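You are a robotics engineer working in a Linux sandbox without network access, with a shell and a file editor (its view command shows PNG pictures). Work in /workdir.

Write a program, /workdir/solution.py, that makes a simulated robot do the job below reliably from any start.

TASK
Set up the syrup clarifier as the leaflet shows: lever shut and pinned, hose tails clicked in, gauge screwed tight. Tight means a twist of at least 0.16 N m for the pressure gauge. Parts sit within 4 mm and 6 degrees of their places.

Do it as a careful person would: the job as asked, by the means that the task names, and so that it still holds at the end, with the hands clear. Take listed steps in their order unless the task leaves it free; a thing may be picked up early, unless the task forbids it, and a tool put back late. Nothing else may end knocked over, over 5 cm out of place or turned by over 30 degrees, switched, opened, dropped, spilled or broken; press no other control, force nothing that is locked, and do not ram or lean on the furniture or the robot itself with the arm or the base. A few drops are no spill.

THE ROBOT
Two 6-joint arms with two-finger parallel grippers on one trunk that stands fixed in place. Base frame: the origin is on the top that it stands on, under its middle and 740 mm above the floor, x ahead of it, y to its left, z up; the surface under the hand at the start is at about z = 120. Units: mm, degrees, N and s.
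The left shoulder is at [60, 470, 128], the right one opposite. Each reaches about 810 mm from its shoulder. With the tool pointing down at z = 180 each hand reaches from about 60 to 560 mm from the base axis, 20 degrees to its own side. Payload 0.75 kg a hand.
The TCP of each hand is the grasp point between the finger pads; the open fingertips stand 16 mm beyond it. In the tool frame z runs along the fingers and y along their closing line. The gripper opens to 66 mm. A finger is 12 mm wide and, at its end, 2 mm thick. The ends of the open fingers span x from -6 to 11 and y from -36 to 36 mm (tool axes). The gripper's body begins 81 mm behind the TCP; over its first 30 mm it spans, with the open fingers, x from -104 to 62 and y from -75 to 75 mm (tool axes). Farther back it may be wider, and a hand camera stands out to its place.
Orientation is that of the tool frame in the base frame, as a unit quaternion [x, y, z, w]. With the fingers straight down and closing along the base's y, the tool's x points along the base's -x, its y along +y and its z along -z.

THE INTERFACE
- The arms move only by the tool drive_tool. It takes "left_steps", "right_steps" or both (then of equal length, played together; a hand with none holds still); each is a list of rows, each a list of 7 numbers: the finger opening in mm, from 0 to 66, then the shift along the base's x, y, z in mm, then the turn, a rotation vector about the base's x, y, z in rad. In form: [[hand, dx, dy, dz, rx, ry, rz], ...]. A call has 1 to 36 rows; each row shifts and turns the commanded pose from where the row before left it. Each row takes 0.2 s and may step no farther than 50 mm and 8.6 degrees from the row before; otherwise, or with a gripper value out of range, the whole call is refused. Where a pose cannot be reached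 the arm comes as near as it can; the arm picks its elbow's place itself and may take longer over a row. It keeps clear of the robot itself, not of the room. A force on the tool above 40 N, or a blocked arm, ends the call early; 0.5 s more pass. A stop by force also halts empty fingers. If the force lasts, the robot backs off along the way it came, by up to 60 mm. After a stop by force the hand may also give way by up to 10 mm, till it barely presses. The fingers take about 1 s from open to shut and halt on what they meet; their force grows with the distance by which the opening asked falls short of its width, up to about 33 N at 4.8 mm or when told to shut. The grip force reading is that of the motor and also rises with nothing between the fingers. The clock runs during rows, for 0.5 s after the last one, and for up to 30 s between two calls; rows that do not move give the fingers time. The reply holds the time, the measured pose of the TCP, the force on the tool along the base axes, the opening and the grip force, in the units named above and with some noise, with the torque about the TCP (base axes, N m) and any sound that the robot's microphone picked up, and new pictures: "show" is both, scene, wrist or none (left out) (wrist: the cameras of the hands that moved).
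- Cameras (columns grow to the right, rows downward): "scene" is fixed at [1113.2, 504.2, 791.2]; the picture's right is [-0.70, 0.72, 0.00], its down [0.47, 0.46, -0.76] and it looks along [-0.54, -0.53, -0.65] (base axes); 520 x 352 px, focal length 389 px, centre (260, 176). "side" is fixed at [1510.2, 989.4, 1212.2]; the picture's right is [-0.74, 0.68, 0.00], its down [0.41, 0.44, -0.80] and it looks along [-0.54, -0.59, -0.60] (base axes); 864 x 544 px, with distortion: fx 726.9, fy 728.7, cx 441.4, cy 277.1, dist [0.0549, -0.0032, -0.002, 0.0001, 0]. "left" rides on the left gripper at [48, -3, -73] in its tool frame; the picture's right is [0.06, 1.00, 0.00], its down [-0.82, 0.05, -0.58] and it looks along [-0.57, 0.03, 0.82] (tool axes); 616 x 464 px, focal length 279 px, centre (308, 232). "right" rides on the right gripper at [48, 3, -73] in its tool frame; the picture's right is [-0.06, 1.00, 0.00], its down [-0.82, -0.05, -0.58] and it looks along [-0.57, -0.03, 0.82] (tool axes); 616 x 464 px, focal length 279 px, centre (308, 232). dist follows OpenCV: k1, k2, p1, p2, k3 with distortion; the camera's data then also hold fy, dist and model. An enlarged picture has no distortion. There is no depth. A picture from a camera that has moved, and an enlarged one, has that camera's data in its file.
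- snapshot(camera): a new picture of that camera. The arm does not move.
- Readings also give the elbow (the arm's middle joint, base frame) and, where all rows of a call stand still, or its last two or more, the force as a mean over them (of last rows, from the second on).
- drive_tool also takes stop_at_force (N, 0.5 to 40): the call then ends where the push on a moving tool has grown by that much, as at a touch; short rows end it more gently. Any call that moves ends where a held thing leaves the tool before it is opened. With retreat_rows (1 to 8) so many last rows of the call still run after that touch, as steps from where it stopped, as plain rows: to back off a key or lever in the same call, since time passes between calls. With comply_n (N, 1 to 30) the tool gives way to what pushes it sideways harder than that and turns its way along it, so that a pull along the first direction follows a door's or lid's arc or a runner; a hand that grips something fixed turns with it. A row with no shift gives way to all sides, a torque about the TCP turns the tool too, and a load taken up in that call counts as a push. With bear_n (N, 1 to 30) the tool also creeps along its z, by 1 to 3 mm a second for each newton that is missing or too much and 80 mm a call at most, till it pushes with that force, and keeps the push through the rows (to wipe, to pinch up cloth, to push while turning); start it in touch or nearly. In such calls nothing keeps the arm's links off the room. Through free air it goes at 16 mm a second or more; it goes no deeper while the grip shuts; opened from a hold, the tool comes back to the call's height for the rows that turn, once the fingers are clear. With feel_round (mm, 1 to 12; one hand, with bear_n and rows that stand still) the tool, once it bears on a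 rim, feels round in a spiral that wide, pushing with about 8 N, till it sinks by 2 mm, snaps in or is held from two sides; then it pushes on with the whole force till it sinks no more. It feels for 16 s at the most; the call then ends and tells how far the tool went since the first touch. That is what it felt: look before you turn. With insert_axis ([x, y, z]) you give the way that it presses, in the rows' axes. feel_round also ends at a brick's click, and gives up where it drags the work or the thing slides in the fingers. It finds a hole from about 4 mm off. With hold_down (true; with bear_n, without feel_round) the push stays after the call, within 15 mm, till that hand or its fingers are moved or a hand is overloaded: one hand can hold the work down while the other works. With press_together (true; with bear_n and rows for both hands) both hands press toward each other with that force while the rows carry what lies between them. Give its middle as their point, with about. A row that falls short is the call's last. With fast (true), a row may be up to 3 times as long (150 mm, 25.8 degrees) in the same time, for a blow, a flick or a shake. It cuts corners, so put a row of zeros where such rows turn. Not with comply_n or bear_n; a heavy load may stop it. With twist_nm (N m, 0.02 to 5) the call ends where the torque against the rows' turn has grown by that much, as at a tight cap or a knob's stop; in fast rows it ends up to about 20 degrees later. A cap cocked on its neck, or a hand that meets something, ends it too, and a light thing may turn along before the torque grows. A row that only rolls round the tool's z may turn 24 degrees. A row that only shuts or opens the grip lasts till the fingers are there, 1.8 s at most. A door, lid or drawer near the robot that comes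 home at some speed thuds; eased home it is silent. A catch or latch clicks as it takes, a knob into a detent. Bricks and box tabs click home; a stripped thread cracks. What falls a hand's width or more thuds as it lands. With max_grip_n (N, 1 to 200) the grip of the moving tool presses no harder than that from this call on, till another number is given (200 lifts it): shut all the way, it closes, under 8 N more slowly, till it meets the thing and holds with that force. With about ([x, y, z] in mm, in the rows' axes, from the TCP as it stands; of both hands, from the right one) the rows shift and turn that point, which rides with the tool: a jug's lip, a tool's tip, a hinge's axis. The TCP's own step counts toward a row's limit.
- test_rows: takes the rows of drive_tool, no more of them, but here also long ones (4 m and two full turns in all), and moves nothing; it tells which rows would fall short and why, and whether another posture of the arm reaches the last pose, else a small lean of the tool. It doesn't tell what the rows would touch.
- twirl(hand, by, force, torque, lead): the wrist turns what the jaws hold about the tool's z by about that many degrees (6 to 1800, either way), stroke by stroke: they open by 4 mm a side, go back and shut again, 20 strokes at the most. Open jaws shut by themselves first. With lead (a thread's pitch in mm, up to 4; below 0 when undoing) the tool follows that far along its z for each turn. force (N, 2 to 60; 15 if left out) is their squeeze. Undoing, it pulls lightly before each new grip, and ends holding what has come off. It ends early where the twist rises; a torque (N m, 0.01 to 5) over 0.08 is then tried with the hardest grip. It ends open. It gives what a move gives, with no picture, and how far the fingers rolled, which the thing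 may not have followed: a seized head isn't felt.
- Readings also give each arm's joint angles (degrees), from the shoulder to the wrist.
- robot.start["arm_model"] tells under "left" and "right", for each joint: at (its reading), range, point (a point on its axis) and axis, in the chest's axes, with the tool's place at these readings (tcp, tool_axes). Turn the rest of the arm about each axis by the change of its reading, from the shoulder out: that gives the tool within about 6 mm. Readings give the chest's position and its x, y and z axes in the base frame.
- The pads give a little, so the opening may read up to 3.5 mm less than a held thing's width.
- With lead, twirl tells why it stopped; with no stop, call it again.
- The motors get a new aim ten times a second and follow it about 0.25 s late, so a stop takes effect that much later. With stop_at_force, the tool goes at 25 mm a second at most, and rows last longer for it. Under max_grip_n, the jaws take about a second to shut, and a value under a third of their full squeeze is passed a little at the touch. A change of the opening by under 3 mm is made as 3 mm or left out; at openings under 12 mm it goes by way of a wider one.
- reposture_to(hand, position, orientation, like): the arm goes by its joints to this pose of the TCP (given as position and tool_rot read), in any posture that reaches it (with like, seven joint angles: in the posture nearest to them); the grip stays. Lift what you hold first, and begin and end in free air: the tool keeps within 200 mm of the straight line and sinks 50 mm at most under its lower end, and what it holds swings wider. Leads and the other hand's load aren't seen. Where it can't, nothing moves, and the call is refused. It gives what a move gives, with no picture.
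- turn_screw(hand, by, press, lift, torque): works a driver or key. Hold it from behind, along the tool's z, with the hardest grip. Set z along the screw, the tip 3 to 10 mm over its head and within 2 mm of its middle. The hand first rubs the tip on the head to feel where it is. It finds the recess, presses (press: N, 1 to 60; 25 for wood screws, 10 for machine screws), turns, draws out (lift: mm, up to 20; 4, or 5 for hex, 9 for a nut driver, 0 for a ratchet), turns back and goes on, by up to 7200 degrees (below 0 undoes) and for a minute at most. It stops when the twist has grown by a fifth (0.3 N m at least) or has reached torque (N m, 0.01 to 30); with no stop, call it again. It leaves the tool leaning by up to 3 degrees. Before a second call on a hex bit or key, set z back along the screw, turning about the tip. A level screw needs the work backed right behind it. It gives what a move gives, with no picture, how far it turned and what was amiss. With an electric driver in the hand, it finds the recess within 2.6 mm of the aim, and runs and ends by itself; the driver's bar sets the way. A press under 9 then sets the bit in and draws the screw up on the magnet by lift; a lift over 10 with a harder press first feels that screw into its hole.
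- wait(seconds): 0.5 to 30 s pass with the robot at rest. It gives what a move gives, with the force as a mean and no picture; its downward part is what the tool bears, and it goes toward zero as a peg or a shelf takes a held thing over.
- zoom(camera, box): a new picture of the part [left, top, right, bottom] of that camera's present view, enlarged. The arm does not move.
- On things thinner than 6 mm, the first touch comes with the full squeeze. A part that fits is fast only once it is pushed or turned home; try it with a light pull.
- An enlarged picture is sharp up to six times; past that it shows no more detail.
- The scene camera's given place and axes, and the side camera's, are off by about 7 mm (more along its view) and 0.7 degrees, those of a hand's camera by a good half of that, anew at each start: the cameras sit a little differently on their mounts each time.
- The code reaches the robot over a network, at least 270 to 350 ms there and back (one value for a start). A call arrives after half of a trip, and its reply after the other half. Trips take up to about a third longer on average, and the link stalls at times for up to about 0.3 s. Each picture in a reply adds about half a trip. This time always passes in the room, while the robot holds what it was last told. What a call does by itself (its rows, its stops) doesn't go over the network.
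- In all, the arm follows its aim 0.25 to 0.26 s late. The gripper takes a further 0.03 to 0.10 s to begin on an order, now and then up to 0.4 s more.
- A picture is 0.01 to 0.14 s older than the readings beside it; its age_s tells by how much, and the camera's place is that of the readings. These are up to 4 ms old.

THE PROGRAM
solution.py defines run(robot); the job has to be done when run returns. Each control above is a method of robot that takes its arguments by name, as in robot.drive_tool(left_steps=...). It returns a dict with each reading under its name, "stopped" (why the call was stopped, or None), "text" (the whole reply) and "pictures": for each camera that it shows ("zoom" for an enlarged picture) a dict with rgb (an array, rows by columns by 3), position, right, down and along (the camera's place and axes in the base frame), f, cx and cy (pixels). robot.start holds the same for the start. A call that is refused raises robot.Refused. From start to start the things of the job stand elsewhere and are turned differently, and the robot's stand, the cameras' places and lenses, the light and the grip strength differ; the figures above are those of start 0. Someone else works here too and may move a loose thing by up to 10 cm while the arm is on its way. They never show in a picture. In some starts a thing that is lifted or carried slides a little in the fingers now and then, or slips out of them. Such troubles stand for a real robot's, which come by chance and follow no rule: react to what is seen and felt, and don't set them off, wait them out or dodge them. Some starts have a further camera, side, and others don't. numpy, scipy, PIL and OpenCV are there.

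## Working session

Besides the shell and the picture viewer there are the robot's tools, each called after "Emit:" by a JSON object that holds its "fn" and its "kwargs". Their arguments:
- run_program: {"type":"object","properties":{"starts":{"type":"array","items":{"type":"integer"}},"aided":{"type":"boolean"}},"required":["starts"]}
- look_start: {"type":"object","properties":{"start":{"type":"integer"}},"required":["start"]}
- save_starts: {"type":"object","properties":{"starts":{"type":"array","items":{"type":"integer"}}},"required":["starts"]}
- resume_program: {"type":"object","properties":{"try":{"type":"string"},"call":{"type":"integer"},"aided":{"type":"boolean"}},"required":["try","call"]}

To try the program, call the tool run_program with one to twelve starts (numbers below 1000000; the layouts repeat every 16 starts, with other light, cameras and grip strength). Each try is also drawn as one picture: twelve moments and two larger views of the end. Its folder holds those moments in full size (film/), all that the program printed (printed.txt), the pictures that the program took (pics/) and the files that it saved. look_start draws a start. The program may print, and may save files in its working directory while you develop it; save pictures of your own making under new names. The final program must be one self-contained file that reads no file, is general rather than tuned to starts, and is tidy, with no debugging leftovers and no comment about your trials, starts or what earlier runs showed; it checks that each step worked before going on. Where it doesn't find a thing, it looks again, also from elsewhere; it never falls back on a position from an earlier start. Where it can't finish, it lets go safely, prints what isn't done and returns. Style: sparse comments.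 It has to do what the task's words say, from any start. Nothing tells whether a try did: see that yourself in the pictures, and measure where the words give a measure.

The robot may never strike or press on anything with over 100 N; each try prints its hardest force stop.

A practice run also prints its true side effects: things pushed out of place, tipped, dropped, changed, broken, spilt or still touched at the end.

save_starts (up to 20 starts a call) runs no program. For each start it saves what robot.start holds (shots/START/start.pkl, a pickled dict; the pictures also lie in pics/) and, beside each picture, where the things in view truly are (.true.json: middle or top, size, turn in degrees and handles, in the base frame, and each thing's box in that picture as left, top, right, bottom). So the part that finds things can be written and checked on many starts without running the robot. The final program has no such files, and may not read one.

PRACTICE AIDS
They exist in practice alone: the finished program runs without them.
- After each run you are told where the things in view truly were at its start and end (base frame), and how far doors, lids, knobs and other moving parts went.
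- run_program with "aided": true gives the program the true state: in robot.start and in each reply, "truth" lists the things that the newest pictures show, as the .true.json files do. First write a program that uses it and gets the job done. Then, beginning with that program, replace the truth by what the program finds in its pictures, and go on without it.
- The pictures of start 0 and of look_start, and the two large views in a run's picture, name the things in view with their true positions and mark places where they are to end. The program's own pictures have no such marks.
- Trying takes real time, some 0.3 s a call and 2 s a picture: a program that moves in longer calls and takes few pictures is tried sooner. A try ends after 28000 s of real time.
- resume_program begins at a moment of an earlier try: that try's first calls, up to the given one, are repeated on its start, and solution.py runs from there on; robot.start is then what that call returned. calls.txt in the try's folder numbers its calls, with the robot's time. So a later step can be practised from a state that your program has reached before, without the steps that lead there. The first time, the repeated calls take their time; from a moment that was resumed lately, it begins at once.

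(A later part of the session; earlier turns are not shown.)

```bash
cd /workdir; cat src/e_cell.py
```

```text
# ---------------------------------------------------------------- the robot and what it knows of the table

REGIONS = {'press': (340, 720, -240, 200), 'rack': (340, 720, -540, -140), 'tray': (320, 740, 140, 540)}
UPRIGHT = [rz(yaw) for yaw in range(0, 360, 4)]
PARKED = {'left': at(300, 480, 290) @ leaning(0, 5), 'right': at(300, -450, 290) @ leaning(0, 5)}


class Cell:
    def __init__(self, robot):
        self.robot, self.readings = robot, dict(robot.start)
        self.calibration = Calibration(robot.start)
        self.scene = View('scene', robot.start['pictures']['scene'])
        self.left, self.right = Arm(self, 'left'), Arm(self, 'right')
        self.shapes = {}
        # Each part: its shape, what carries it (None for the table) and its pose there.
        self.parts = {'press': (PRESS, 'press', at()), 'rack': (RACK, 'rack', at()), 'tray': (TRAY, 'tray', at()),
                      'lever': (LEVER, 'press', at(*PIVOT) @ rz(LEVER_OPEN)), 'gauge': (GAUGE, 'tray', TRAY_SEATS['gauge'])}
        self.parts.update({c: (TAILS[c], 'tray', TRAY_SEATS[c]) for c in SOCKETS})
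        self.parts.update({f'{kind} {i}': (PLATES[kind], 'rack', rack_slot(i)) for i, kind in enumerate(RACKED)})

    def call(self, tool, **arguments):
        reply = getattr(self.robot, tool)(**arguments)
        self.readings.update(reply)
        if reply.get('stopped'):
            self.left.halt()
            self.right.halt()
        return reply

    def drive(self, ways, **options):
        """Plays joint waypoints for one arm or both. Gives why it was stopped, if it was."""
        rows = []
        for i in range(max(map(len, ways.values()))):
            steps = np.array([arm.step(way[min(i, len(way) - 1)]) for arm, way in ways.items()])
            parts = int(max(norm(steps[:, :3]).max() / 45, norm(steps[:, 3:]).max() / 0.14)) + 1
            rows += [steps / parts] * parts
        for first in range(0, len(rows), 36):
            steps = {arm.side + '_steps': [[arm.opening, *row[k].tolist()] for row in rows[first:first + 36]] for k, arm in enumerate(ways)}
            stopped = self.call('drive_tool', **steps, **options)['stopped']
            if stopped:
                return stopped
        return None

    def grip(self, openings, **options):
        for arm, opening in openings.items():
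            arm.opening = float(opening)
        self.call('drive_tool', **{arm.side + '_steps': [[arm.opening, 0, 0, 0, 0, 0, 0]] * 2 for arm in openings}, **options)

    def relax(self, *arms):
        """Takes the command back to where the arms are, so that they press on nothing."""
        ways = {arm: np.linspace(arm.aim + arm.trim, arm.joints, 4)[1:] for arm in arms}
        for arm in arms:
            arm.trim = np.zeros(6)
        self.drive(ways)

    def frame(self, name):
        if name in SHOULDERS:
            return getattr(self, name).pose
        return at() if name is None else flat(*self.calibration[name])

    def where(self, name):
        _, carrier, T = self.parts[name]
        return self.frame(carrier) @ T

    def put(self, name, carrier, T=None):
        T = self.where(name) if T is None else T
        self.parts[name] = (self.parts[name][0], carrier, inv(self.frame(carrier)) @ T)

    def hand(self, width):
        key = 2 * round(width / 2)
        if key not in self.shapes:
            self.shapes[key] = hand_shape(key)
        return self.shapes[key]

    def whole(self, carrier):
        """One shape for a large thing with all that it carries."""
        on = [(shape, T) for shape, c, T in self.parts.values() if c == carrier]
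        key = (carrier, b''.join(T.tobytes() for _, T in on))
        if key not in self.shapes:
            self.shapes[key] = Shape([p for shape, T in on for p in moved(T, shape.pieces)])
        return self.shapes[key]

    def things(self, *but):
        return [(shape, self.where(name)) for name, (shape, carrier, _) in self.parts.items()
                if name not in but and carrier not in but]

    def obstacles(self, arm, *but):
        other = self.right if arm is self.left else self.left
        return self.things(arm.side, *but) + [(self.hand(other.width), other.pose)]

    def room(self, arm, T, obstacles, width=None, limit=25.0):
        gap = clearance(self.hand(arm.opening if width is None else width), T, obstacles, limit)
        for shape, carrier, U in self.parts.values():
            if carrier == arm.side:
                gap = clearance(shape, T @ U, obstacles, gap)
        return clearance(FOREARM_SHAPE, forearm(arm.side, inverse(arm.side, T)), obstacles, gap)

    # -------- moving

    def travel(self, arm, T, opening=None):
        """Goes to the pose by the lowest way that keeps clear of everything."""
        obstacles, start, goal = self.obstacles(arm), arm.aim, inverse(arm.side, T)
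        arm.opening = arm.opening if opening is None else float(opening)
        up = np.array([0, -1.0, 0, 0, 0, 0])
        ends = [self.room(arm, forward(arm.side, q), obstacles, limit=40) for q in (start, goal)]
        best = (-np.inf, None)
        for a, b in sorted(itertools.product((0, 6, 13, 22), repeat=2), key=sum):
            way = arm.sweep([start] + [q + k * up for q, k in ((start, a), (goal, b)) if k] + [goal])
            spare = np.inf
            for i, q in enumerate(way):
                wanted = min(30, ends[0] + 4 * i - 1, ends[1] + 4 * (len(way) - 2 - i) - 1)
                spare = min(spare, self.room(arm, forward(arm.side, q), obstacles, limit=30) - wanted)
                if spare < best[0]:
                    break
            if spare > best[0]:
                best = spare, way
            if spare >= 0:
                break
        arm.trim = np.zeros(6)
        stopped = self.drive({arm: best[1]})
        if stopped:
            raise Trouble(f'the {arm.side} arm was stopped on its way: {stopped}')
        trace('   travel', arm.side, arm.adrift, arm.pose[:3, 3] - T[:3, 3])
        if arm.adrift or norm(arm.pose[:3, 3] - T[:3, 3]) > 8:
            arm.anchor()
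            trace('   anchored', arm.pose[:3, 3] - T[:3, 3])

    def park(self, arm):
        if norm(untwist(inv(arm.pose) @ PARKED[arm.side])) > 40:
            self.travel(arm, PARKED[arm.side])

    # -------- looking

    def picture(self, camera, target=None, radius=None):
        """A new view, enlarged to a ball of that radius round the target if one is given."""
        arm = getattr(self, camera) if camera in SHOULDERS else None
        zoom = 1
        if target is not None:
            view = self.scene if arm is None else View(camera, self.robot.start['pictures'][camera])
            view.pose = self.calibration.camera(view, self.calibration.x) if arm is None else self.eye(arm, arm.pose)
            zoom = min(6.0, view.size[1] * norm(target - view.pose[:3, 3]) / view.f / (2 * radius))
        if zoom > 1.2:
            half = view.size / zoom / 2
            u = np.clip(view.project(target), half, view.size - half)
            view = View(camera, self.call('zoom', camera=camera, box=np.r_[u - half, u + half].tolist())['pictures']['zoom'])
        else:
            view = View(camera, self.call('snapshot', camera=camera)['pictures'][camera])
        view.pose = self.calibration.camera(view, self.calibration.x)
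        view.hands = [(self.hand(a.width), a.pose) for a in (self.left, self.right) if a is not arm]
        if arm:
            view.hands.append((Shape(self.hand(arm.width).pieces[5:], 20), self.calibration.tool(view, self.calibration.x)))
        return view

    def eye(self, arm, T):
        return T @ self.calibration.mounts[arm.side] @ twist(self.calibration[arm.side + ' camera'])

    def replace(self, view):
        """Brings a view's pose up to date with the calibration."""
        view.pose = self.calibration.camera(view, self.calibration.x)
        if view.camera in SHOULDERS:
            view.hands[-1] = (view.hands[-1][0], self.calibration.tool(view, self.calibration.x))
        return view

    def observe(self, view, name):
        """Finds a large thing near its known place, and learns from that. Gives whether it was there."""
        shape, T, others = self.whole(name), self.frame(name), self.things(name)
        spread = 4 * self.calibration.spread(self.replace(view), name)
        doubt = np.sqrt(spread.diagonal()[:3].max()) * view.f / norm(T[:3, 3] - view.pose[:3, 3])
        for wide in (doubt > 6, True):
            wider = spread + spread_of(4, 4, 0, 0, 0, 1.5) * wide
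            U = align(shape, T, view, wider, others, reach=int(np.clip(1.5 * doubt, 24, 50))) if wide else T
            U, information, share = fit(shape, U, [view], wider, others)
            trace('observe', name, view.camera, wide, share, untwist(inv(T) @ U))
            if share > 0.5 and self.calibration.update(view, name, inv(view.pose) @ U, information):
                self.replace(view)
                return True
        return False

    def find(self, name):
        """Looks for a large thing all over its part of the table."""
        x0, x1, y0, y1 = REGIONS[name]
        view = self.picture('scene', np.array([(x0 + x1) / 2, (y0 + y1) / 2, 60]), 250)
        for score, T in search(self.whole(name), view, REGIONS[name], UPRIGHT, count=2):
            self.calibration.loosen(name, 6, 3, T)
            trace('find', name, score, self.calibration[name])
            if self.observe(view, name):
                return True
        return False

    def look(self, camera, name):
        """Checks on a large thing that was touched, or may have been moved."""
        view = self.picture(camera)
        for _ in range(3):
            before = self.calibration[name].copy()
            self.calibration.loosen(name, 2, 1)
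            if not self.observe(view, name):
                self.relocate(name)
            elif norm((self.calibration[name] - before) * (1, 1, 2)) < 1.5:
                break
        return view

    def relocate(self, name):
        """Finds a large thing again that may have moved."""
        self.calibration.loosen(name, 4, 2)
        middle = apply(self.frame(name), self.whole(name).middle)
        if not (self.observe(self.picture('scene', middle, 190), name) or self.find(name)):
            raise Trouble(f'the {name} is not to be seen')

    def outlooks(self, arm, target, distance, tilts=(10, 25, 40, 55), turns=(-40, -20, 0, 20, 40), rolls=(0, 70, -70, 150, -150),
                 above=13):
        """Tool poses from which the hand's camera has the target so many degrees above its middle."""
        for tilt, aside, roll in itertools.product(tilts, turns, rolls):
            T = leaning(arm.radial(target) + aside, tilt, roll)
            T = at(*(target - apply(self.eye(arm, T), rx(above)[:3, 2] * distance))) @ T
            if strain(arm.side, T) < 1:
                yield T

    def watch(self, arm, points, distance, direction, avoid=(), gap=25, above=16):
        """Brings the hand's camera to where it sees the points, as nearly along the direction as it can."""
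        points, direction = np.array(points, float), np.array(direction, float) / norm(direction)
        target, obstacles = points.mean(0), self.obstacles(arm) + list(avoid)
        poses = list(self.outlooks(arm, target, distance, range(-10, 61, 10), range(-75, 76, 15), (0, 50, -50), above))

        def merit(T):
            sight = target - self.eye(arm, T)[:3, 3]
            return sight @ direction / norm(sight) - 0.1 * strain(arm.side, T) - 0.0003 * abs(inverse(arm.side, T)[5])

        def hidden(T):
            eye = self.eye(arm, T)[:3, 3]
            return np.mean(np.any([s.hides(apply(inv(U), eye), apply(inv(U), points), 0) for s, U in obstacles], 0))

        fair = (T for T in sorted(poses, key=merit, reverse=True) if self.room(arm, T, obstacles, limit=gap) >= gap)
        options = list(itertools.islice(fair, 12))
        if not options:
            raise Trouble(f'the {arm.side} hand finds no place to look from')
        self.travel(arm, max(options, key=lambda T: merit(T) - hidden(T)), None if arm.load else 66)

    def refit(self, name, views, spread, wide=False, radii=(8, 6, 4, 3, 2.5)):
        """Finds a part near its known pose. Gives the share of its edges that were met."""
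        shape, T, others = self.parts[name][0], self.where(name), self.things(name)
        starts = [T, align(shape, T, views[0], spread, others)] if wide else [T]
        U, _, share = max((fit(shape, S, views, spread, others, radii) for S in starts), key=lambda f: f[2])
        trace('refit', name, share, untwist(inv(T) @ U))
        if share > 0.4:
            self.put(name, self.parts[name][1], U)
        return share

    def study(self, arm, name, target, count, taken):
        """Looks at a large thing from postures unlike those taken so far."""
        obstacles = self.obstacles(arm)
        poses = [T for T in self.outlooks(arm, target, 250) if self.room(arm, T, obstacles, limit=50) >= 45]
        views = []
        for _ in range(count):
            if not poses:
                break
            novelty = lambda T: min(norm((inverse(arm.side, T) - q) * (2, 2, 1, 1, 1, 0.4)) for q in taken)
            first = lambda T: -abs(inverse(arm.side, T)[5]) - 30 * strain(arm.side, T)
            T = max(poses, key=novelty if taken else first)
            taken.append(inverse(arm.side, T))
            self.travel(arm, T)
            view = self.picture(arm.side)
            if self.observe(view, name):
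                views.append(view)
        return views

    def find_fingers(self, arm):
        view = self.picture(arm.side)
        view.hands = []
        shape, T = finger_ends(arm.width), self.calibration.tool(view, self.calibration.x)
        spread = self.calibration.spread(view, 'fingers')
        T = align(shape, T, view, spread, reach=40)
        T, information, share = fit(shape, T, [view], spread)
        trace('fingers', share, untwist(inv(arm.pose) @ T))
        return share > 0.4 and self.calibration.update(view, 'fingers', inv(view.pose) @ T, information * 0.1)

    def survey(self):
        for arm in (self.left, self.right):
            high = at(z=max(0, 330 - arm.pose[2, 3])) @ arm.pose
            self.drive({arm: arm.sweep([arm.aim, inverse(arm.side, high), inverse(arm.side, PARKED[arm.side])])})
            arm.anchor()
            self.find_fingers(arm)
        for name in REGIONS:
            if not self.find(name):
                raise Trouble(f'the {name} is not to be seen')
        view = self.picture('scene', np.array([260, 20, 110.0]), 360)
        stances = [rz(yaw) for yaw in range(50, 132, 2)]
        self.parts['leaflet'] = (LEAFLET, None, search(LEAFLET, view, (120, 360, -220, 240), stances, cell=3)[0][1])
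        for arm, name, middle in ((self.right, 'rack', (0, 0, 90)), (self.left, 'tray', (-40, 0, 20))):
            taken = []
            self.study(arm, name, apply(self.frame(name), middle), 4, taken)
            self.study(arm, 'press', apply(self.frame('press'), (24, -12, 90)), 3, taken)
            self.park(arm)
        spread, others = spread_of(15, 15, 1, 0.3, 0.3, 2), self.things('leaflet')
        T = align(LEAFLET, self.where('leaflet'), self.replace(view), spread, others)
        T, _, share = fit(LEAFLET, T, [view], spread, others)
        trace('leaflet', share, untwist(T))
        self.put('leaflet', None, T)
```

```bash
cd /workdir; cat src/f_press.py src/g_handling.py src/h_plates.py src/j_lever.py
```

```text
# ---------------------------------------------------------------- bringing the press within reach

OUTLINES = {'press': [(-95, -100), (143, -100), (165, 40), (143, 75), (-95, 75)], 'rack': rectangle(-150, 150, -78.5, 78.5),
            'tray': rectangle(-146, 38.6, -111, 111), 'leaflet': rectangle(-210, 210, -96.5, 96.5)}


def outline_of(name, T):
    return np.array(OUTLINES[name]) @ T[:2, :2].T + T[:2, 3]


def gaps(outline, others, places):
    """The least gap, seen from above, between the other convex outlines and this one at each place."""
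    least = np.inf
    for other in others:
        sides = np.r_[np.roll(outline, 1, 0) - outline, other - np.roll(other, 1, 0)]
        axes = sides[:, ::-1] * (-1, 1) / norm(sides)[:, None]
        least = np.minimum(least, ((other @ axes.T).min(0) - (outline @ axes.T).max(0) - places @ axes.T).max(-1))
    return least


def press_at(x, y, yaw):
    return flat(x, y, yaw) @ inv(at(*PRESS_MIDDLE))


def place_of(T):
    return np.r_[apply(T, PRESS_MIDDLE)[:2], yaw_of(T)]


# Points of the press with the distance from a shoulder up to which the work there is easy, and a weight.
REACH_FOR_STACK = [('left', (200, -175), 545, 1), ('right', (70, 164), 490, 1.2), ('left', PORT, 660, 0.5), ('right', PORT, 540, 0.3)]
REACH_FOR_GAUGE = [('left', PORT, 640, 1), ('right', PORT, 525, 1)]

# Where the press can be pinched: the point, the direction of the closing line and the thickness.
HANDLES = [*(((x, y, 103), 90, 7.4) for x in (24, 52, 80, 116) for y in (-58, 58)),
           *(((x, 0, 120), 90, 33) for x in (-74, -54)), *(((-16, y, 125), 0, 32) for y in (-56, -34, 34, 56)),
           ((138.5, 42, 110), 0, 7.5), ((138.5, -64, 113), 0, 7.5), ((118.3, -36, 126), 0, 48)]


def neighbours(cell):
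    return [outline_of(name, cell.where(name)) for name in ('rack', 'tray', 'leaflet')]


def awkwardness(needs, places, yaw):
    return sum(weight * np.maximum(0, norm(places + apply(press_at(0, 0, yaw), (*point, 0))[:2] - SHOULDERS[side][:2]) - easy) ** 2
               for side, point, easy, weight in needs)


def best_place(cell, needs, yaws):
    now, others = place_of(cell.frame('press')), neighbours(cell)
    places = np.mgrid[370:600:3, -130:100:3].reshape(2, -1).T
    options = []
    for yaw in yaws:
        tight = np.maximum(0, 10 - gaps(outline_of('press', press_at(0, 0, yaw)), others, places))
        cost = awkwardness(needs, places, yaw) + 30 * tight ** 2 + 1.5 * norm(places - now[:2]) + 2 * abs(wrap(yaw - now[2]))
        options.append((cost.min(), *places[cost.argmin()], yaw))
    return np.array(min(options)[1:], float)


def press_way(cell, goal):
    """Places (x, y, yaw) some 8 mm apart that lead the press to the goal, clear of its neighbours."""
    start, others, scale = place_of(cell.frame('press')), neighbours(cell), np.array([1, 1, 2.1])
    goal = np.r_[goal[:2], start[2] + wrap(goal[2] - start[2])]
    count = int(norm((goal - start) * scale) / 16) + 3

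    def faults(x):
        way = np.vstack([start, x.reshape(-1, 3), goal])
        room = np.array([[gaps(outline_of('press', press_at(0, 0, p[2])), [o], p[:2]) for o in others] for p in way[1:-1]])
        return np.r_[(np.diff(way, axis=0) * scale).ravel(), 2 * np.maximum(0, 10 - room).ravel(), 0.5 * np.maximum(0, way[:, 0] - 550)]

    way = np.vstack([start, least_squares(faults, np.linspace(start, goal, count)[1:-1].ravel(), diff_step=1e-3, max_nfev=25).x.reshape(-1, 3), goal])
    length = np.r_[0, np.cumsum(norm(np.diff(way, axis=0) * scale))]
    marks = np.linspace(0, length[-1], int(length[-1] / 8) + 2)
    return np.stack([np.interp(marks, length, way[:, j]) for j in range(3)], 1)


def choose_handles(cell, way):
    """A hold for each hand, far apart, that lasts as far along the way as can be. Gives them and that length."""
    poses, press = [press_at(*p) for p in way[::2]], [(cell.whole('press'), at(z=0))]
    around, options = cell.things('press'), {}
    for arm in (cell.left, cell.right):
        options[arm] = []
        for (point, closing, thick), tilt, cant, roll in itertools.product(HANDLES, range(-60, 61, 15), (0, -18, 18), (0, 180)):
            G = at(*point) @ leaning(closing + 90, tilt) @ rx(cant) @ rz(roll)
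            strains = list(itertools.takewhile(lambda s: s < 0.9, (strain(arm.side, P @ G) for P in poses)))
            if strains and strain(arm.side, poses[0] @ G @ at(z=-40)) < 1 and min(
                    clearance(cell.hand(thick + 16), G @ at(z=z), press) for z in (0, -20)) > 2:
                clear = lambda k: cell.room(arm, poses[k] @ G, around, thick + 16) > 10
                last = len(list(itertools.takewhile(clear, range(len(strains)))))
                if last > 1 or last == len(poses):
                    options[arm].append((G, thick, last, np.mean(strains[:last]) + abs(cant) / 12))

    def merit(pair):
        (A, _, last_a, strain_a), (B, _, last_b, strain_b) = pair
        apart = norm(A[:2, 3] - B[:2, 3])
        return min(last_a, last_b, 9) + min(apart, 200) / 12 + min(0, apart - 135) / 5 - 1.5 * (strain_a + strain_b)

    for a, b in sorted(itertools.product(*options.values()), key=merit, reverse=True):
        if min(clearance(cell.hand(a[1] + 16), a[0] @ at(z=z), [(cell.hand(b[1] + 16), b[0] @ at(z=z))]) for z in (0, -40)) > 15:
            return {cell.left: a[:2], cell.right: b[:2]}, min(len(way), 2 * min(a[2], b[2]))
    raise Trouble('the hands find no hold on the press')


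def drag(cell, holds, way):
    """Both hands take some of the press's weight and slide it along the way."""
    for arm, (G, thick) in holds.items():
        cell.travel(arm, cell.frame('press') @ G @ at(z=-40), thick + 16)
    cell.drive({arm: arm.line(cell.frame('press') @ G) for arm, (G, _) in holds.items()})
    cell.grip({arm: 0 for arm in holds})
    trace('held', [(arm.width, thick) for arm, (_, thick) in holds.items()])
    held = {arm: inv(cell.frame('press')) @ arm.pose for arm in holds}

    def felt():
        (a, b), (c, d) = [G[:3, 3] for G in held.values()], [arm.pose[:3, 3] for arm in held]
        return flat(*(c + d)[:2] / 2, bearing(d - c) - bearing(b - a)) @ at(*-(a + b)[:2] / 2)

    if all(arm.width > thick - 4.5 for arm, (_, thick) in holds.items()):
        for places in [way[:1], *np.array_split(way[1:], len(way) // 3 + 1), way[-1:], way[-1:]]:
            ways = {arm: [inverse(arm.side, at(z=9) @ press_at(*p) @ G) for p in places for _ in range(2)] for arm, G in held.items()}
            stopped = cell.drive(ways) if len(places) else None
            trace('drag', places[-1:], place_of(felt()), *[np.r_[arm.force, arm.aim[0] - arm.joints[0], arm.trim[0], arm.width] for arm in held])
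            if stopped:
                break
            for arm in held:
                lag = arm.aim[0] - arm.joints[0]
                arm.trim[0] = np.clip(arm.trim[0] + 1.5 * lag, -4.5 - lag, 4.5 - lag)
    cell.relax(*holds)
    cell.calibration.loosen('press', 3, 2, felt())
    cell.grip({arm: thick + 16 for arm, (_, thick) in holds.items()})
    cell.drive({arm: arm.line(arm.pose @ at(z=-45)) for arm in holds})


def bring_press(cell, needs, yaws):
    goal = best_place(cell, needs, yaws)
    for _ in range(8):
        off = place_of(cell.frame('press')) - goal
        trace('press off', goal, off)
        if norm(off[:2]) < 12 and abs(wrap(off[2])) < 4.5:
            return
        way = press_way(cell, goal)
        holds, length = choose_handles(cell, way)
        drag(cell, holds, way[:length])
        for arm in holds:
            cell.park(arm)
        cell.relocate('press')
# ---------------------------------------------------------------- taking and letting go


def best_grip(cell, arm, name, grips, goals, opening, gap=2.5):
    """Of the grips (a cost and the tool's pose on the part), the easiest that has room here and at the goals."""
    X, obstacles = cell.where(name), cell.obstacles(arm, name)
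    rated = [(max(strain(arm.side, T) for T in (X @ G, X @ G @ at(z=-40), *(Y @ G for Y in goals))), cost, G) for cost, G in grips]
    for effort, cost, G in sorted(rated, key=lambda r: r[0] + r[1]):
        poses = (X @ G, X @ G @ at(z=-20), *(Y @ G for Y in goals))
        if effort < 1 and all(cell.room(arm, T, obstacles, opening, gap) >= gap for T in poses):
            trace('grip', name, effort, cost, 180 - tilt_of(X @ G))
            return G
    raise Trouble(f'the {arm.side} hand finds no grip on the {name}')


def take(cell, arm, name, G, thick, **options):
    """From just short of the grip: moves in and shuts on the part."""
    T = cell.where(name) @ G
    arm.move(T, 7)
    arm.settle(T, within=1.5, tries=2)
    arm.grip(0, **options)
    trace('take', name, arm.width, thick, untwist(inv(T) @ arm.pose))
    if not max(thick - 4, 0.4) < arm.width < thick + 5:
        let_go(cell, arm, thick + 14)
        raise Trouble(f'the fingers missed the {name}')
    off = untwist(inv(arm.pose) @ T) * (1, 0, 1, 0, 1, 0)
    cell.put(name, arm.side, arm.pose @ twist(off) @ inv(G))
    arm.load = name


def tool_for(cell, name, X):
    """The tool's pose that has the part in the hand at X."""
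    return X @ inv(cell.parts[name][2])


def let_go(cell, arm, opening, carrier=None, X=None, back=45):
    if arm.load:
        cell.put(arm.load, carrier, X)
        arm.load = None
    arm.grip(opening)
    arm.trim = np.zeros(6)
    arm.move(arm.pose @ at(z=-back), 12)


# ---------------------------------------------------------------- the plates


def plate_grips(tab):
    spots = [(0, tab + 2, 11)] + [(0.35, y, -9) for y in (0, 15, 30) if y > tab + 22]
    return [(cost + abs(tilt - 35) / 100, at(0, y, z) @ leaning(-90, tilt) @ at(z=-13))
            for cost, y, z in spots for tilt in range(15, 61, 5)]


def stack_plate(cell, kind, filled):
    """Hangs the next plate of the kind in the press, where so many mm are filled."""
    arm, (half, tab, _) = cell.right, PLATE_KINDS[kind]
    names = [n for n, (_, carrier, _) in cell.parts.items() if n.startswith(kind) and carrier == 'rack']
    name = names[-1 if kind == 'pad' else 0]
    hung = lambda x, z=0, y=0: cell.frame('press') @ at(x, y, PRESS_TOP + z)
    entry = min(filled + half + 22, (filled + 86.7) / 2 + 3)
    goals = [at(z=130) @ cell.where(name), hung(entry, 125, 40), hung(entry, 88), hung(entry, 30)]
    G = best_grip(cell, arm, name, plate_grips(tab), goals, 2 * half + 9, 1.5)
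    cell.travel(arm, cell.where(name) @ G @ at(z=-50), 2 * half + 10)
    cell.calibration.loosen('rack', 0.5, 0.2)
    cell.observe(cell.picture('right'), 'rack')
    take(cell, arm, name, G, 2 * half)
    arm.move(at(z=132) @ arm.pose, 12)
    cell.travel(arm, tool_for(cell, name, hung(entry, 125, 40)))
    view = cell.picture('left')
    cell.observe(view, 'press')
    cell.refit(name, [view], spread_of(0.7, 4, 4, 5, 0.5, 0.5), wide=True)
    shot(name + 'a', view, cell.things())
    obstacles = cell.obstacles(arm)
    x = next((x for x in np.arange(filled + half, entry) if
              clearance(cell.hand(2 * half + 4), tool_for(cell, name, hung(x)), obstacles) > 0), entry)
    way = [hung(entry, 88), hung(entry, 4), hung(x, 4), hung(x, -1.5)]
    for X in way:
        stopped = arm.move(tool_for(cell, name, X), 8)
        trace('  plate', untwist(inv(X) @ cell.where(name)), arm.force, stopped)
    let_go(cell, arm, 2 * half + 6, 'press', hung(x))
    pushed = 0
    for other, (shape, carrier, _) in sorted(cell.parts.items(), key=lambda item: item[1][2][0, 3]):
        if carrier == 'press' and shape in PLATES.values() and other != name:
            cell.put(other, 'press', hung(pushed + shape.high[0]))
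            pushed += 2 * shape.high[0]
    trace('hung', name, x, filled + half)
    return name


def stack_plates(cell):
    P = cell.frame('press')
    avoid = [(Shape([box(-40, 130, -80, 200, 100, 420)], 20), P)]
    cell.watch(cell.left, apply(P, [(50, -50, 250), (50, 50, 250), (50, 0, 150), (0, 0, 135)]), 290, P[:3, :3] @ (-1, 0, -0.6), avoid)
    filled = 0
    for kind in STACK:
        stack_plate(cell, kind, filled)
        filled += 2 * PLATE_KINDS[kind][0]


# ---------------------------------------------------------------- the lever


def lever_at(cell, angle):
    return cell.frame('press') @ at(*PIVOT) @ rz(angle)


def see_lever(cell):
    """The lever's angle, as the left hand's camera finds it."""
    for direction in ((0.2, -0.2, -1), (0.6, -0.1, -1)):
        marks = apply(cell.frame('press'), [(105, 0, 139), (105, -70, 139), (170, 0, 139)])
        cell.watch(cell.left, marks, 210, direction)
        view = cell.look('left', 'press')
        red, top = colour_score(view.image, 'red'), [(x, y, 139) for x in range(0, 70, 5) for y in (-7, 0, 7)]
        redness = lambda a: cv2.remap(red, view.project(apply(lever_at(cell, a), top))[None].astype(np.float32), None, cv2.INTER_LINEAR).mean()
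        cell.put('lever', 'press', lever_at(cell, max(np.arange(LEVER_SHUT - 3, LEVER_OPEN + 3), key=redness)))
        if cell.observe(view, 'press') and cell.refit('lever', [view], spread_of(0.4, 0.4, 0.4, 0.05, 0.05, 4)) > 0.4:
            angle = yaw_of(cell.parts['lever'][2])
            cell.put('lever', 'press', lever_at(cell, angle))
            shot(f'lever{angle:.0f}', view, cell.things(), 1)
            return angle
    raise Trouble('the lever is not to be seen')


def choose_brace(cell, arm, near, hands):
    """A hold on the press near a point of it, clear of the other hand's poses. Gives its cost, pose and thickness."""
    P, obstacles, options = cell.frame('press'), cell.things(), []
    for (point, closing, thick), tilt, cant, roll in itertools.product(HANDLES, range(-60, 61, 10), range(-30, 31, 10), (0, 180)):
        G = at(*point) @ leaning(closing + 90, tilt) @ rx(cant) @ rz(roll) @ at(z=-4)
        effort = max(strain(arm.side, P @ G @ at(z=z)) for z in (0, -40))
        if effort < 0.9:
            options.append((effort + abs(cant) / 40 + abs(tilt) / 150 + norm(np.subtract(point[:2], near)) / 60, G, thick))
    for cost, G, thick in sorted(options, key=lambda o: o[0]):
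        if all(cell.room(arm, P @ G @ at(z=z), obstacles, thick + 14, 3) > 1 for z in (0, -20, -40)) and cell.room(arm, P @ G, hands, thick) > 12:
            return cost, G, thick
    raise Trouble(f'the {arm.side} hand finds no hold on the press')


def swing_lever(cell, arm, helper, angle, end, stride):
    """One hand holds the press; the other turns the lever, pushing harder where it sticks."""
    grips = [(tilt / 150, at(KNOB, 0, 156) @ leaning(azimuth, tilt, roll) @ at(z=-4))
             for tilt in range(5, 76, 10) for azimuth in range(0, 360, 15) for roll in (0, 180)]
    arc = [lever_at(cell, a) for a in np.linspace(angle, end, 5)]
    cell.park(helper)
    G = best_grip(cell, arm, 'lever', grips, arc, 36)
    near = apply(at(*PIVOT) @ rz(end), (KNOB, 0, 0))[:2]
    cost, B, thick = choose_brace(cell, helper, near, [(cell.hand(36), X @ G @ at(z=z)) for X in arc for z in (0, -45)])
    trace('brace', cost, B[:3, 3], B[:3, 2])
    cell.travel(arm, cell.where('lever') @ G @ at(z=-45), 44)
    cell.travel(helper, cell.frame('press') @ B @ at(z=-40), thick + 14)
    cell.drive({arm: arm.line(cell.where('lever') @ G, 7), helper: helper.line(cell.frame('press') @ B, 7)})
    cell.grip({arm: 0, helper: 0})
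    knob = apply(inv(G), (KNOB, 0, 156))
    force, held = 0, helper.joints
    while arm.width > 15 and helper.width > thick - 3 and force < 32 and angle > end + 4:
        target = max(angle - stride, end)
        push = -force * lever_at(cell, (angle + target) / 2)[:3, 1]
        arm.trim, helper.trim = arm.lead(push, knob), helper.lead(-0.6 * push - (0, 0, 8 + 0.3 * force))
        stopped = cell.drive({arm: [inverse(arm.side, lever_at(cell, a) @ G) for a in np.linspace(angle, target, 5)[1:]], helper: [held]})
        last, angle = angle, bearing(apply(inv(lever_at(cell, 0)) @ arm.pose, knob))
        trace('lever', target, angle, force, 'F', arm.force @ lever_at(cell, angle)[:3, :3], helper.force @ lever_at(cell, angle)[:3, :3], apply(inv(lever_at(cell, angle)) @ arm.pose, knob), helper.pose[:3, 3] - forward(helper.side, held)[:3, 3], helper.width, [t.get('now') for t in cell.readings.get('truth', []) if 'lever' in t['name']])
        if stopped or norm(helper.pose[:2, 3] - forward(helper.side, held)[:2, 3]) > 12:
            break
        force = force + 3 if last - angle < 4 else max(0, force + min(0, angle - target - 2))
    cell.relax(arm, helper)
    let_go(cell, arm, 44)
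    let_go(cell, helper, thick + 14)
    cell.put('lever', 'press', lever_at(cell, angle))
    cell.park(cell.right)


def shut_lever(cell):
    for _ in range(4):
        angle = see_lever(cell)
        trace('lever at', angle, place_of(cell.frame('press')))
        if angle < LEVER_SHUT + 1.5:
            return
        if angle > LEVER_OPEN - 6:
            swing_lever(cell, cell.right, cell.left, angle, angle - 18, 2)
        else:
            swing_lever(cell, cell.left, cell.right, angle, LEVER_SHUT - 7, 12)
    raise Trouble('the lever does not shut')
```

```bash
cd /workdir; cat src/k_plugs.py src/z_trace.py dev/harness.py dev/truth.py dev/build.py solution.py; ls runs; ls shots | head -30
```

```text
# ---------------------------------------------------------------- pin, tails and gauge


def round_grips(height, tilts, spins=range(0, 360, 15), deep=11):
    return [(abs(tilt - 25) / 100 + roll / 900, at(z=height) @ leaning(spin, tilt, roll) @ at(z=-deep))
            for tilt in tilts for spin in spins for roll in (0, 180)]


def plan_plug(cell, arm, name, grips, seat, opening):
    """A grip on the part where it is, and the pose on its seat that suits the arm with that grip."""
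    X, obstacles, options = cell.where(name), cell.obstacles(arm, name), []
    for i, (cost, G) in enumerate(grips):
        here = max(strain(arm.side, T) for T in (X @ G, X @ G @ at(z=-40), at(z=30) @ X @ G))
        for aside in range(-45, 46, 15) if here < 1 else ():
            Y = seat @ rz(arm.radial(seat[:3, 3]) + aside - bearing((seat @ G)[:3, 2]))
            there = max(strain(arm.side, at(z=z) @ Y @ G) for z in (0, 35))
            if there < 1:
                options.append((cost + 0.5 * here + there + abs(aside) / 120, i, G, Y))
    cramped = set()
    for cost, i, G, Y in sorted(options, key=lambda o: o[0]):
        if i in cramped or any(cell.room(arm, X @ G @ at(z=z), obstacles, opening, 2) < 1 for z in (0, -20, -40)):
            cramped.add(i)
        elif all(cell.room(arm, Y @ G @ at(z=z), obstacles, opening, 2) > 1 for z in (0, -25)):
            trace('plan', name, cost, 180 - tilt_of(X @ G), 180 - tilt_of(Y @ G), G[:3, 0])
            return G, inv(cell.frame('press')) @ Y
    return None, None


def sight(cell, name, seat, wide=False):
    """Finds the part against its seat with both hands' cameras. Gives its pose on the seat and the share of edges met."""
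    P, views = cell.frame('press'), []
    middle = (apply(P @ seat, (0, 0, -8)) + apply(cell.where(name), cell.parts[name][0].middle)) / 2
    for camera in SHOULDERS:
        view = cell.picture(camera, middle, 55)
        U, _, share = fit(cell.whole('press'), P, [view], spread_of(1.5, 1.5, 1.5, 0.15, 0.15, 0.15), cell.things('press'), (12, 8, 5, 3, 2.5))
        trace('   seat', camera, share, untwist(inv(P) @ U))
        if share > 0.35:
            view.pose = P @ inv(U) @ view.pose
            view.hands = [(shape, P @ inv(U) @ T) for shape, T in view.hands]
            views.append(view)
    if not views:
        raise Trouble('the press is not where it was')
    share = cell.refit(name, views, spread_of(3, 3, 3, 4, 4, 3), wide, (12, 8, 5, 3, 2.5))
    for view in views:
        shot(f'{name}{cell.robot.n}{view.camera}', view, cell.things(), 1)
    return inv(P @ seat) @ cell.where(name), share


def lower_into(cell, name, seat):
    """Brings the tip of the part in the left hand into the mouth of its seat."""
    arm, length = cell.left, -cell.parts[name][0].low[2]
    tip = lambda: apply(cell.parts[name][2], (0, 0, -length))
    above = lambda z: tool_for(cell, name, cell.frame('press') @ seat @ at(z=length + z))
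    cell.travel(arm, above(25))
    cell.look('right', 'press')
    arm.move(above(9), 5)
    sight(cell, name, seat, wide=True)
    for height in (4, 2.5, 2, 2):
        arm.move(above(height), 3)
        arm.settle(above(height), tip(), within=0.5, tries=3)
        X, share = sight(cell, name, seat)
        trace('  tip', apply(X, (0, 0, -length)), tilt_of(X), share)
        if norm(apply(X, (0, 0, -length))[:2]) < 0.6 and height < 4:
            break
    for depth in (2, 5, 8):
        arm.move(above(-depth), 2)
        trace('  in', depth, apply(inv(cell.frame('press') @ seat) @ cell.where(name), (0, 0, -length)), arm.force)


def press_home(cell, name, seat):
    arm = cell.left
    T, point = tool_for(cell, name, cell.frame('press') @ seat), cell.parts[name][2][:3, 3]
    arm.move(T, 2)
    trim = arm.trim.copy()
    for force in (0, 4, 8, 12, 16, 20, 24, 28):
        arm.trim = trim + arm.lead(np.array([0, 0, -force]), point)
        stopped = arm.move(T)
        X = inv(cell.frame('press') @ seat) @ cell.where(name)
        trace('  push', force, untwist(X), arm.force, arm.aim - arm.joints, arm.trim - trim, [t['centre'] for t in cell.readings.get('truth', []) if 'tail' in t['name']])
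        if stopped:
            break
    cell.relax(arm)


def watch_seat(cell, G, seat):
    T = cell.frame('press') @ seat
    across = rz(cell.left.radial(T[:3, 3]) + 90)[:3, 0] - (0, 0, 0.6)
    avoid = [(cell.hand(30), at(z=z) @ T @ G) for z in (0, 40, 80)]
    cell.watch(cell.right, apply(T, [(0, 0, 0), (0, 0, 10), (0, 0, 20)]), 220, across, avoid)


def fit_tail(cell, colour):
    arm = cell.left
    G, seat = plan_plug(cell, arm, colour, round_grips(10, range(10, 71, 10)), cell.frame('press') @ at(*SOCKETS[colour], 142), 29)
    cell.travel(arm, cell.where(colour) @ G @ at(z=-45), 31)
    cell.look('left', 'tray')
    watch_seat(cell, G, seat)
    take(cell, arm, colour, G, 19)
    arm.move(at(z=30) @ arm.pose, 5)
    lower_into(cell, colour, seat)
    press_home(cell, colour, seat)
    sight(cell, colour, seat)
    let_go(cell, arm, 29, 'press')
    trace('seated', untwist(sight(cell, colour, seat)[0]))
def trace(*items):
    with np.printoptions(suppress=True, precision=2, linewidth=200):
        print(*(round(i, 2) if isinstance(i, float) else i for i in items))


def shot(name, view, items, k=1.5):
    im = cv2.resize(view.rgb, None, fx=k, fy=k, interpolation=cv2.INTER_CUBIC)
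    for j, (m, T) in enumerate(items):
        i, u, n = view.outline(m, T, items[:j] + items[j + 1:])
        for a, b in zip(u, n):
            a = (a + .5) * k - .5
            t = np.array([b[1], -b[0]]) * 0.8
            cv2.line(im, tuple(((a - t) * 16).astype(int)), tuple(((a + t) * 16).astype(int)), (255, 0, 255), 1, cv2.LINE_AA, 4)
    cv2.imwrite(name.replace(' ', '_') + '.png', im[..., ::-1])
import pickle, copy, traceback, time, os
import lib
from lib import *
class Spy:
    """Counts calls, logs them, and remembers the last truth."""
    def __init__(s,robot,n=0):
        s._r=robot; s.start=robot.start; s.Refused=robot.Refused; s.n=n; s.log=[]; s.cell=None; s.truth={}; s.verbose=False; s.pics=[]
    def __getattr__(s,name):
        f=getattr(s._r,name)
        def g(**k):
            r=f(**k); s.n+=1
            for t in r.get('truth',[]) or []: s.truth[t['name']]=t
            c=s.cell
            if r.get('stopped') or s.verbose: print('   call',s.n,name,{a:b for a,b in k.items() if 'steps' not in a},r['text'][:600].replace('\n',' | ') if s.verbose else r['stopped'])
            for l in r['text'].split('\n'):
                if (':' not in l and name not in('zoom','snapshot')) or 'sound' in l or 'heard' in l: print('   call',s.n,'SAYS',l)
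            if c and 't' in r:
                s.log.append(dict(n=s.n,name=name,k={a:b for a,b in k.items() if 'steps' not in a},sides=[h for h in SHOULDERS if h+'_steps' in k],r={a:b for a,b in r.items() if a not in('pictures','truth')},
                   **{h:dict(cmd=getattr(c,h).command.copy(),play=getattr(c,h).play.copy(),aim=getattr(c,h).aim.copy(),trim=getattr(c,h).trim.copy()) for h in SHOULDERS}))
            return r
        return g
def save(cell,name):
    r=cell.robot; sh=cell.shapes; cell.robot=None; cell.shapes={}
    pickle.dump((cell,r.n,r.start),open(f'ck_{name}.pkl','wb')); cell.robot=r; cell.shapes=sh
    print('CHECKPOINT',name,'call',r.n,'t',cell.readings['t'])
def begin(robot,path=None,cls=None):
    cls=cls or getattr(lib,'Job',Cell)
    if path:
        cell,n,start=pickle.load(open(path,'rb')); spy=Spy(robot,n); spy.start=start; cell.robot=spy; cell.__class__=cls
        for a in (cell.left,cell.right): a.adrift=getattr(a,'adrift',False)
        for k,(sh,c,T) in cell.parts.items():
            new={'press':PRESS,'rack':RACK,'tray':TRAY,'lever':LEVER,'gauge':GAUGE,'leaflet':LEAFLET,'pin':PIN,'pan':getattr(lib,'PAN',None),**TAILS}.get(k) or PLATES[k.split()[0]]
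            cell.parts[k]=(new,c,T)
    else:
        spy=Spy(robot); cell=cls(spy)
    spy.cell=cell
    old=cell.picture
    return cell
def finish(cell):
    pickle.dump(cell.robot.log,open('log.pkl','wb'))
def overlay(view,items,k=2,col=(255,0,255)):
    im=cv2.resize(view.rgb,None,fx=k,fy=k,interpolation=cv2.INTER_CUBIC)
    for j,(m,T) in enumerate(items):
        i,u,n=view.outline(m,T,items[:j]+items[j+1:])
        for a,b in zip(u,n):
            a=(a+.5)*k-.5; t=np.array([b[1],-b[0]])*1.2
            cv2.line(im,tuple(((a-t)*16).astype(int)),tuple(((a+t)*16).astype(int)),col,1,cv2.LINE_AA,4)
    return im
def shot(name,view,items,k=1.5):
    cv2.imwrite(name+'.png',overlay(view,items,k)[...,::-1])
import sys,json,glob; sys.path.insert(0,'/workdir/dev')
from harness import *
from mont import mont
np.set_printoptions(suppress=True,precision=2,linewidth=200)
def truth(s):
    d={}
    for f in sorted(glob.glob(f'/workdir/shots/{s}/pics/*.true.json')):
        j=json.load(open(f)); j=j if isinstance(j,list) else j.get('things',j)
        for t in j: d.setdefault(t['name'],t)
    return d
def start(s): return pickle.load(open(f'/workdir/shots/{s}/start.pkl','rb'))
if __name__=='__main__':
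    for s in range(16):
        d=truth(s); print(s,{k:(v['centre'],v.get('yaw')) for k,v in d.items() if 'clarifier' in k or 'tray' in k or 'stand' in k}); 
    print(sorted({k for s in range(16) for k in truth(s)}))
    print(truth(5)['clarifier leaflet'],truth(5)['lock pin'],truth(5)['syrup clarifier'])
def offline(s,cls=Cell):
    L=pickle.load(open('/workdir/dev/layouts.pkl','rb'))[s]
    class R: pass
    R.start=start(s); c=cls(R)
    for k in REGIONS: c.calibration.loosen(k,0,0,L[k])
    c.parts['leaflet']=(LEAFLET,None,L['leaflet'])
    for a in (c.left,c.right):
        T=PARKED[a.side]; c.readings[a.side+'_position']=T[:3,3]; c.readings[a.side+'_tool_rot']=Rotation.from_matrix(T[:3,:3]).as_quat(); a.halt()
    return c
import glob
s=''.join(open(f).read() for f in sorted(glob.glob('/workdir/src/*.py')))
open('/workdir/dev/lib.py','w').write(s.rstrip()+'\n')
import sys; sys.path.insert(0,'/workdir/dev')
from harness import *
def run(robot):
    c=begin(robot,'/workdir/runs/022_start9/ck_lever.pkl')
    try:
        fit_tail(c,'red')
        save(c,'red')
    finally: finish(c)
002_start3
003_start3
004_start3
005_start0
006_start0
007_start0
008_start0
009_start0
010_start0
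011_start0
011_start5
011_start8
012_start5
013_start9
014_start9
015_start9
016_start9
017_start9
018_start9
019_start9
020_start9
021_start9
022_start9
023_start9
0
1
10
11
12
13
14
15
2
3
4
5
6
7
8
9
```

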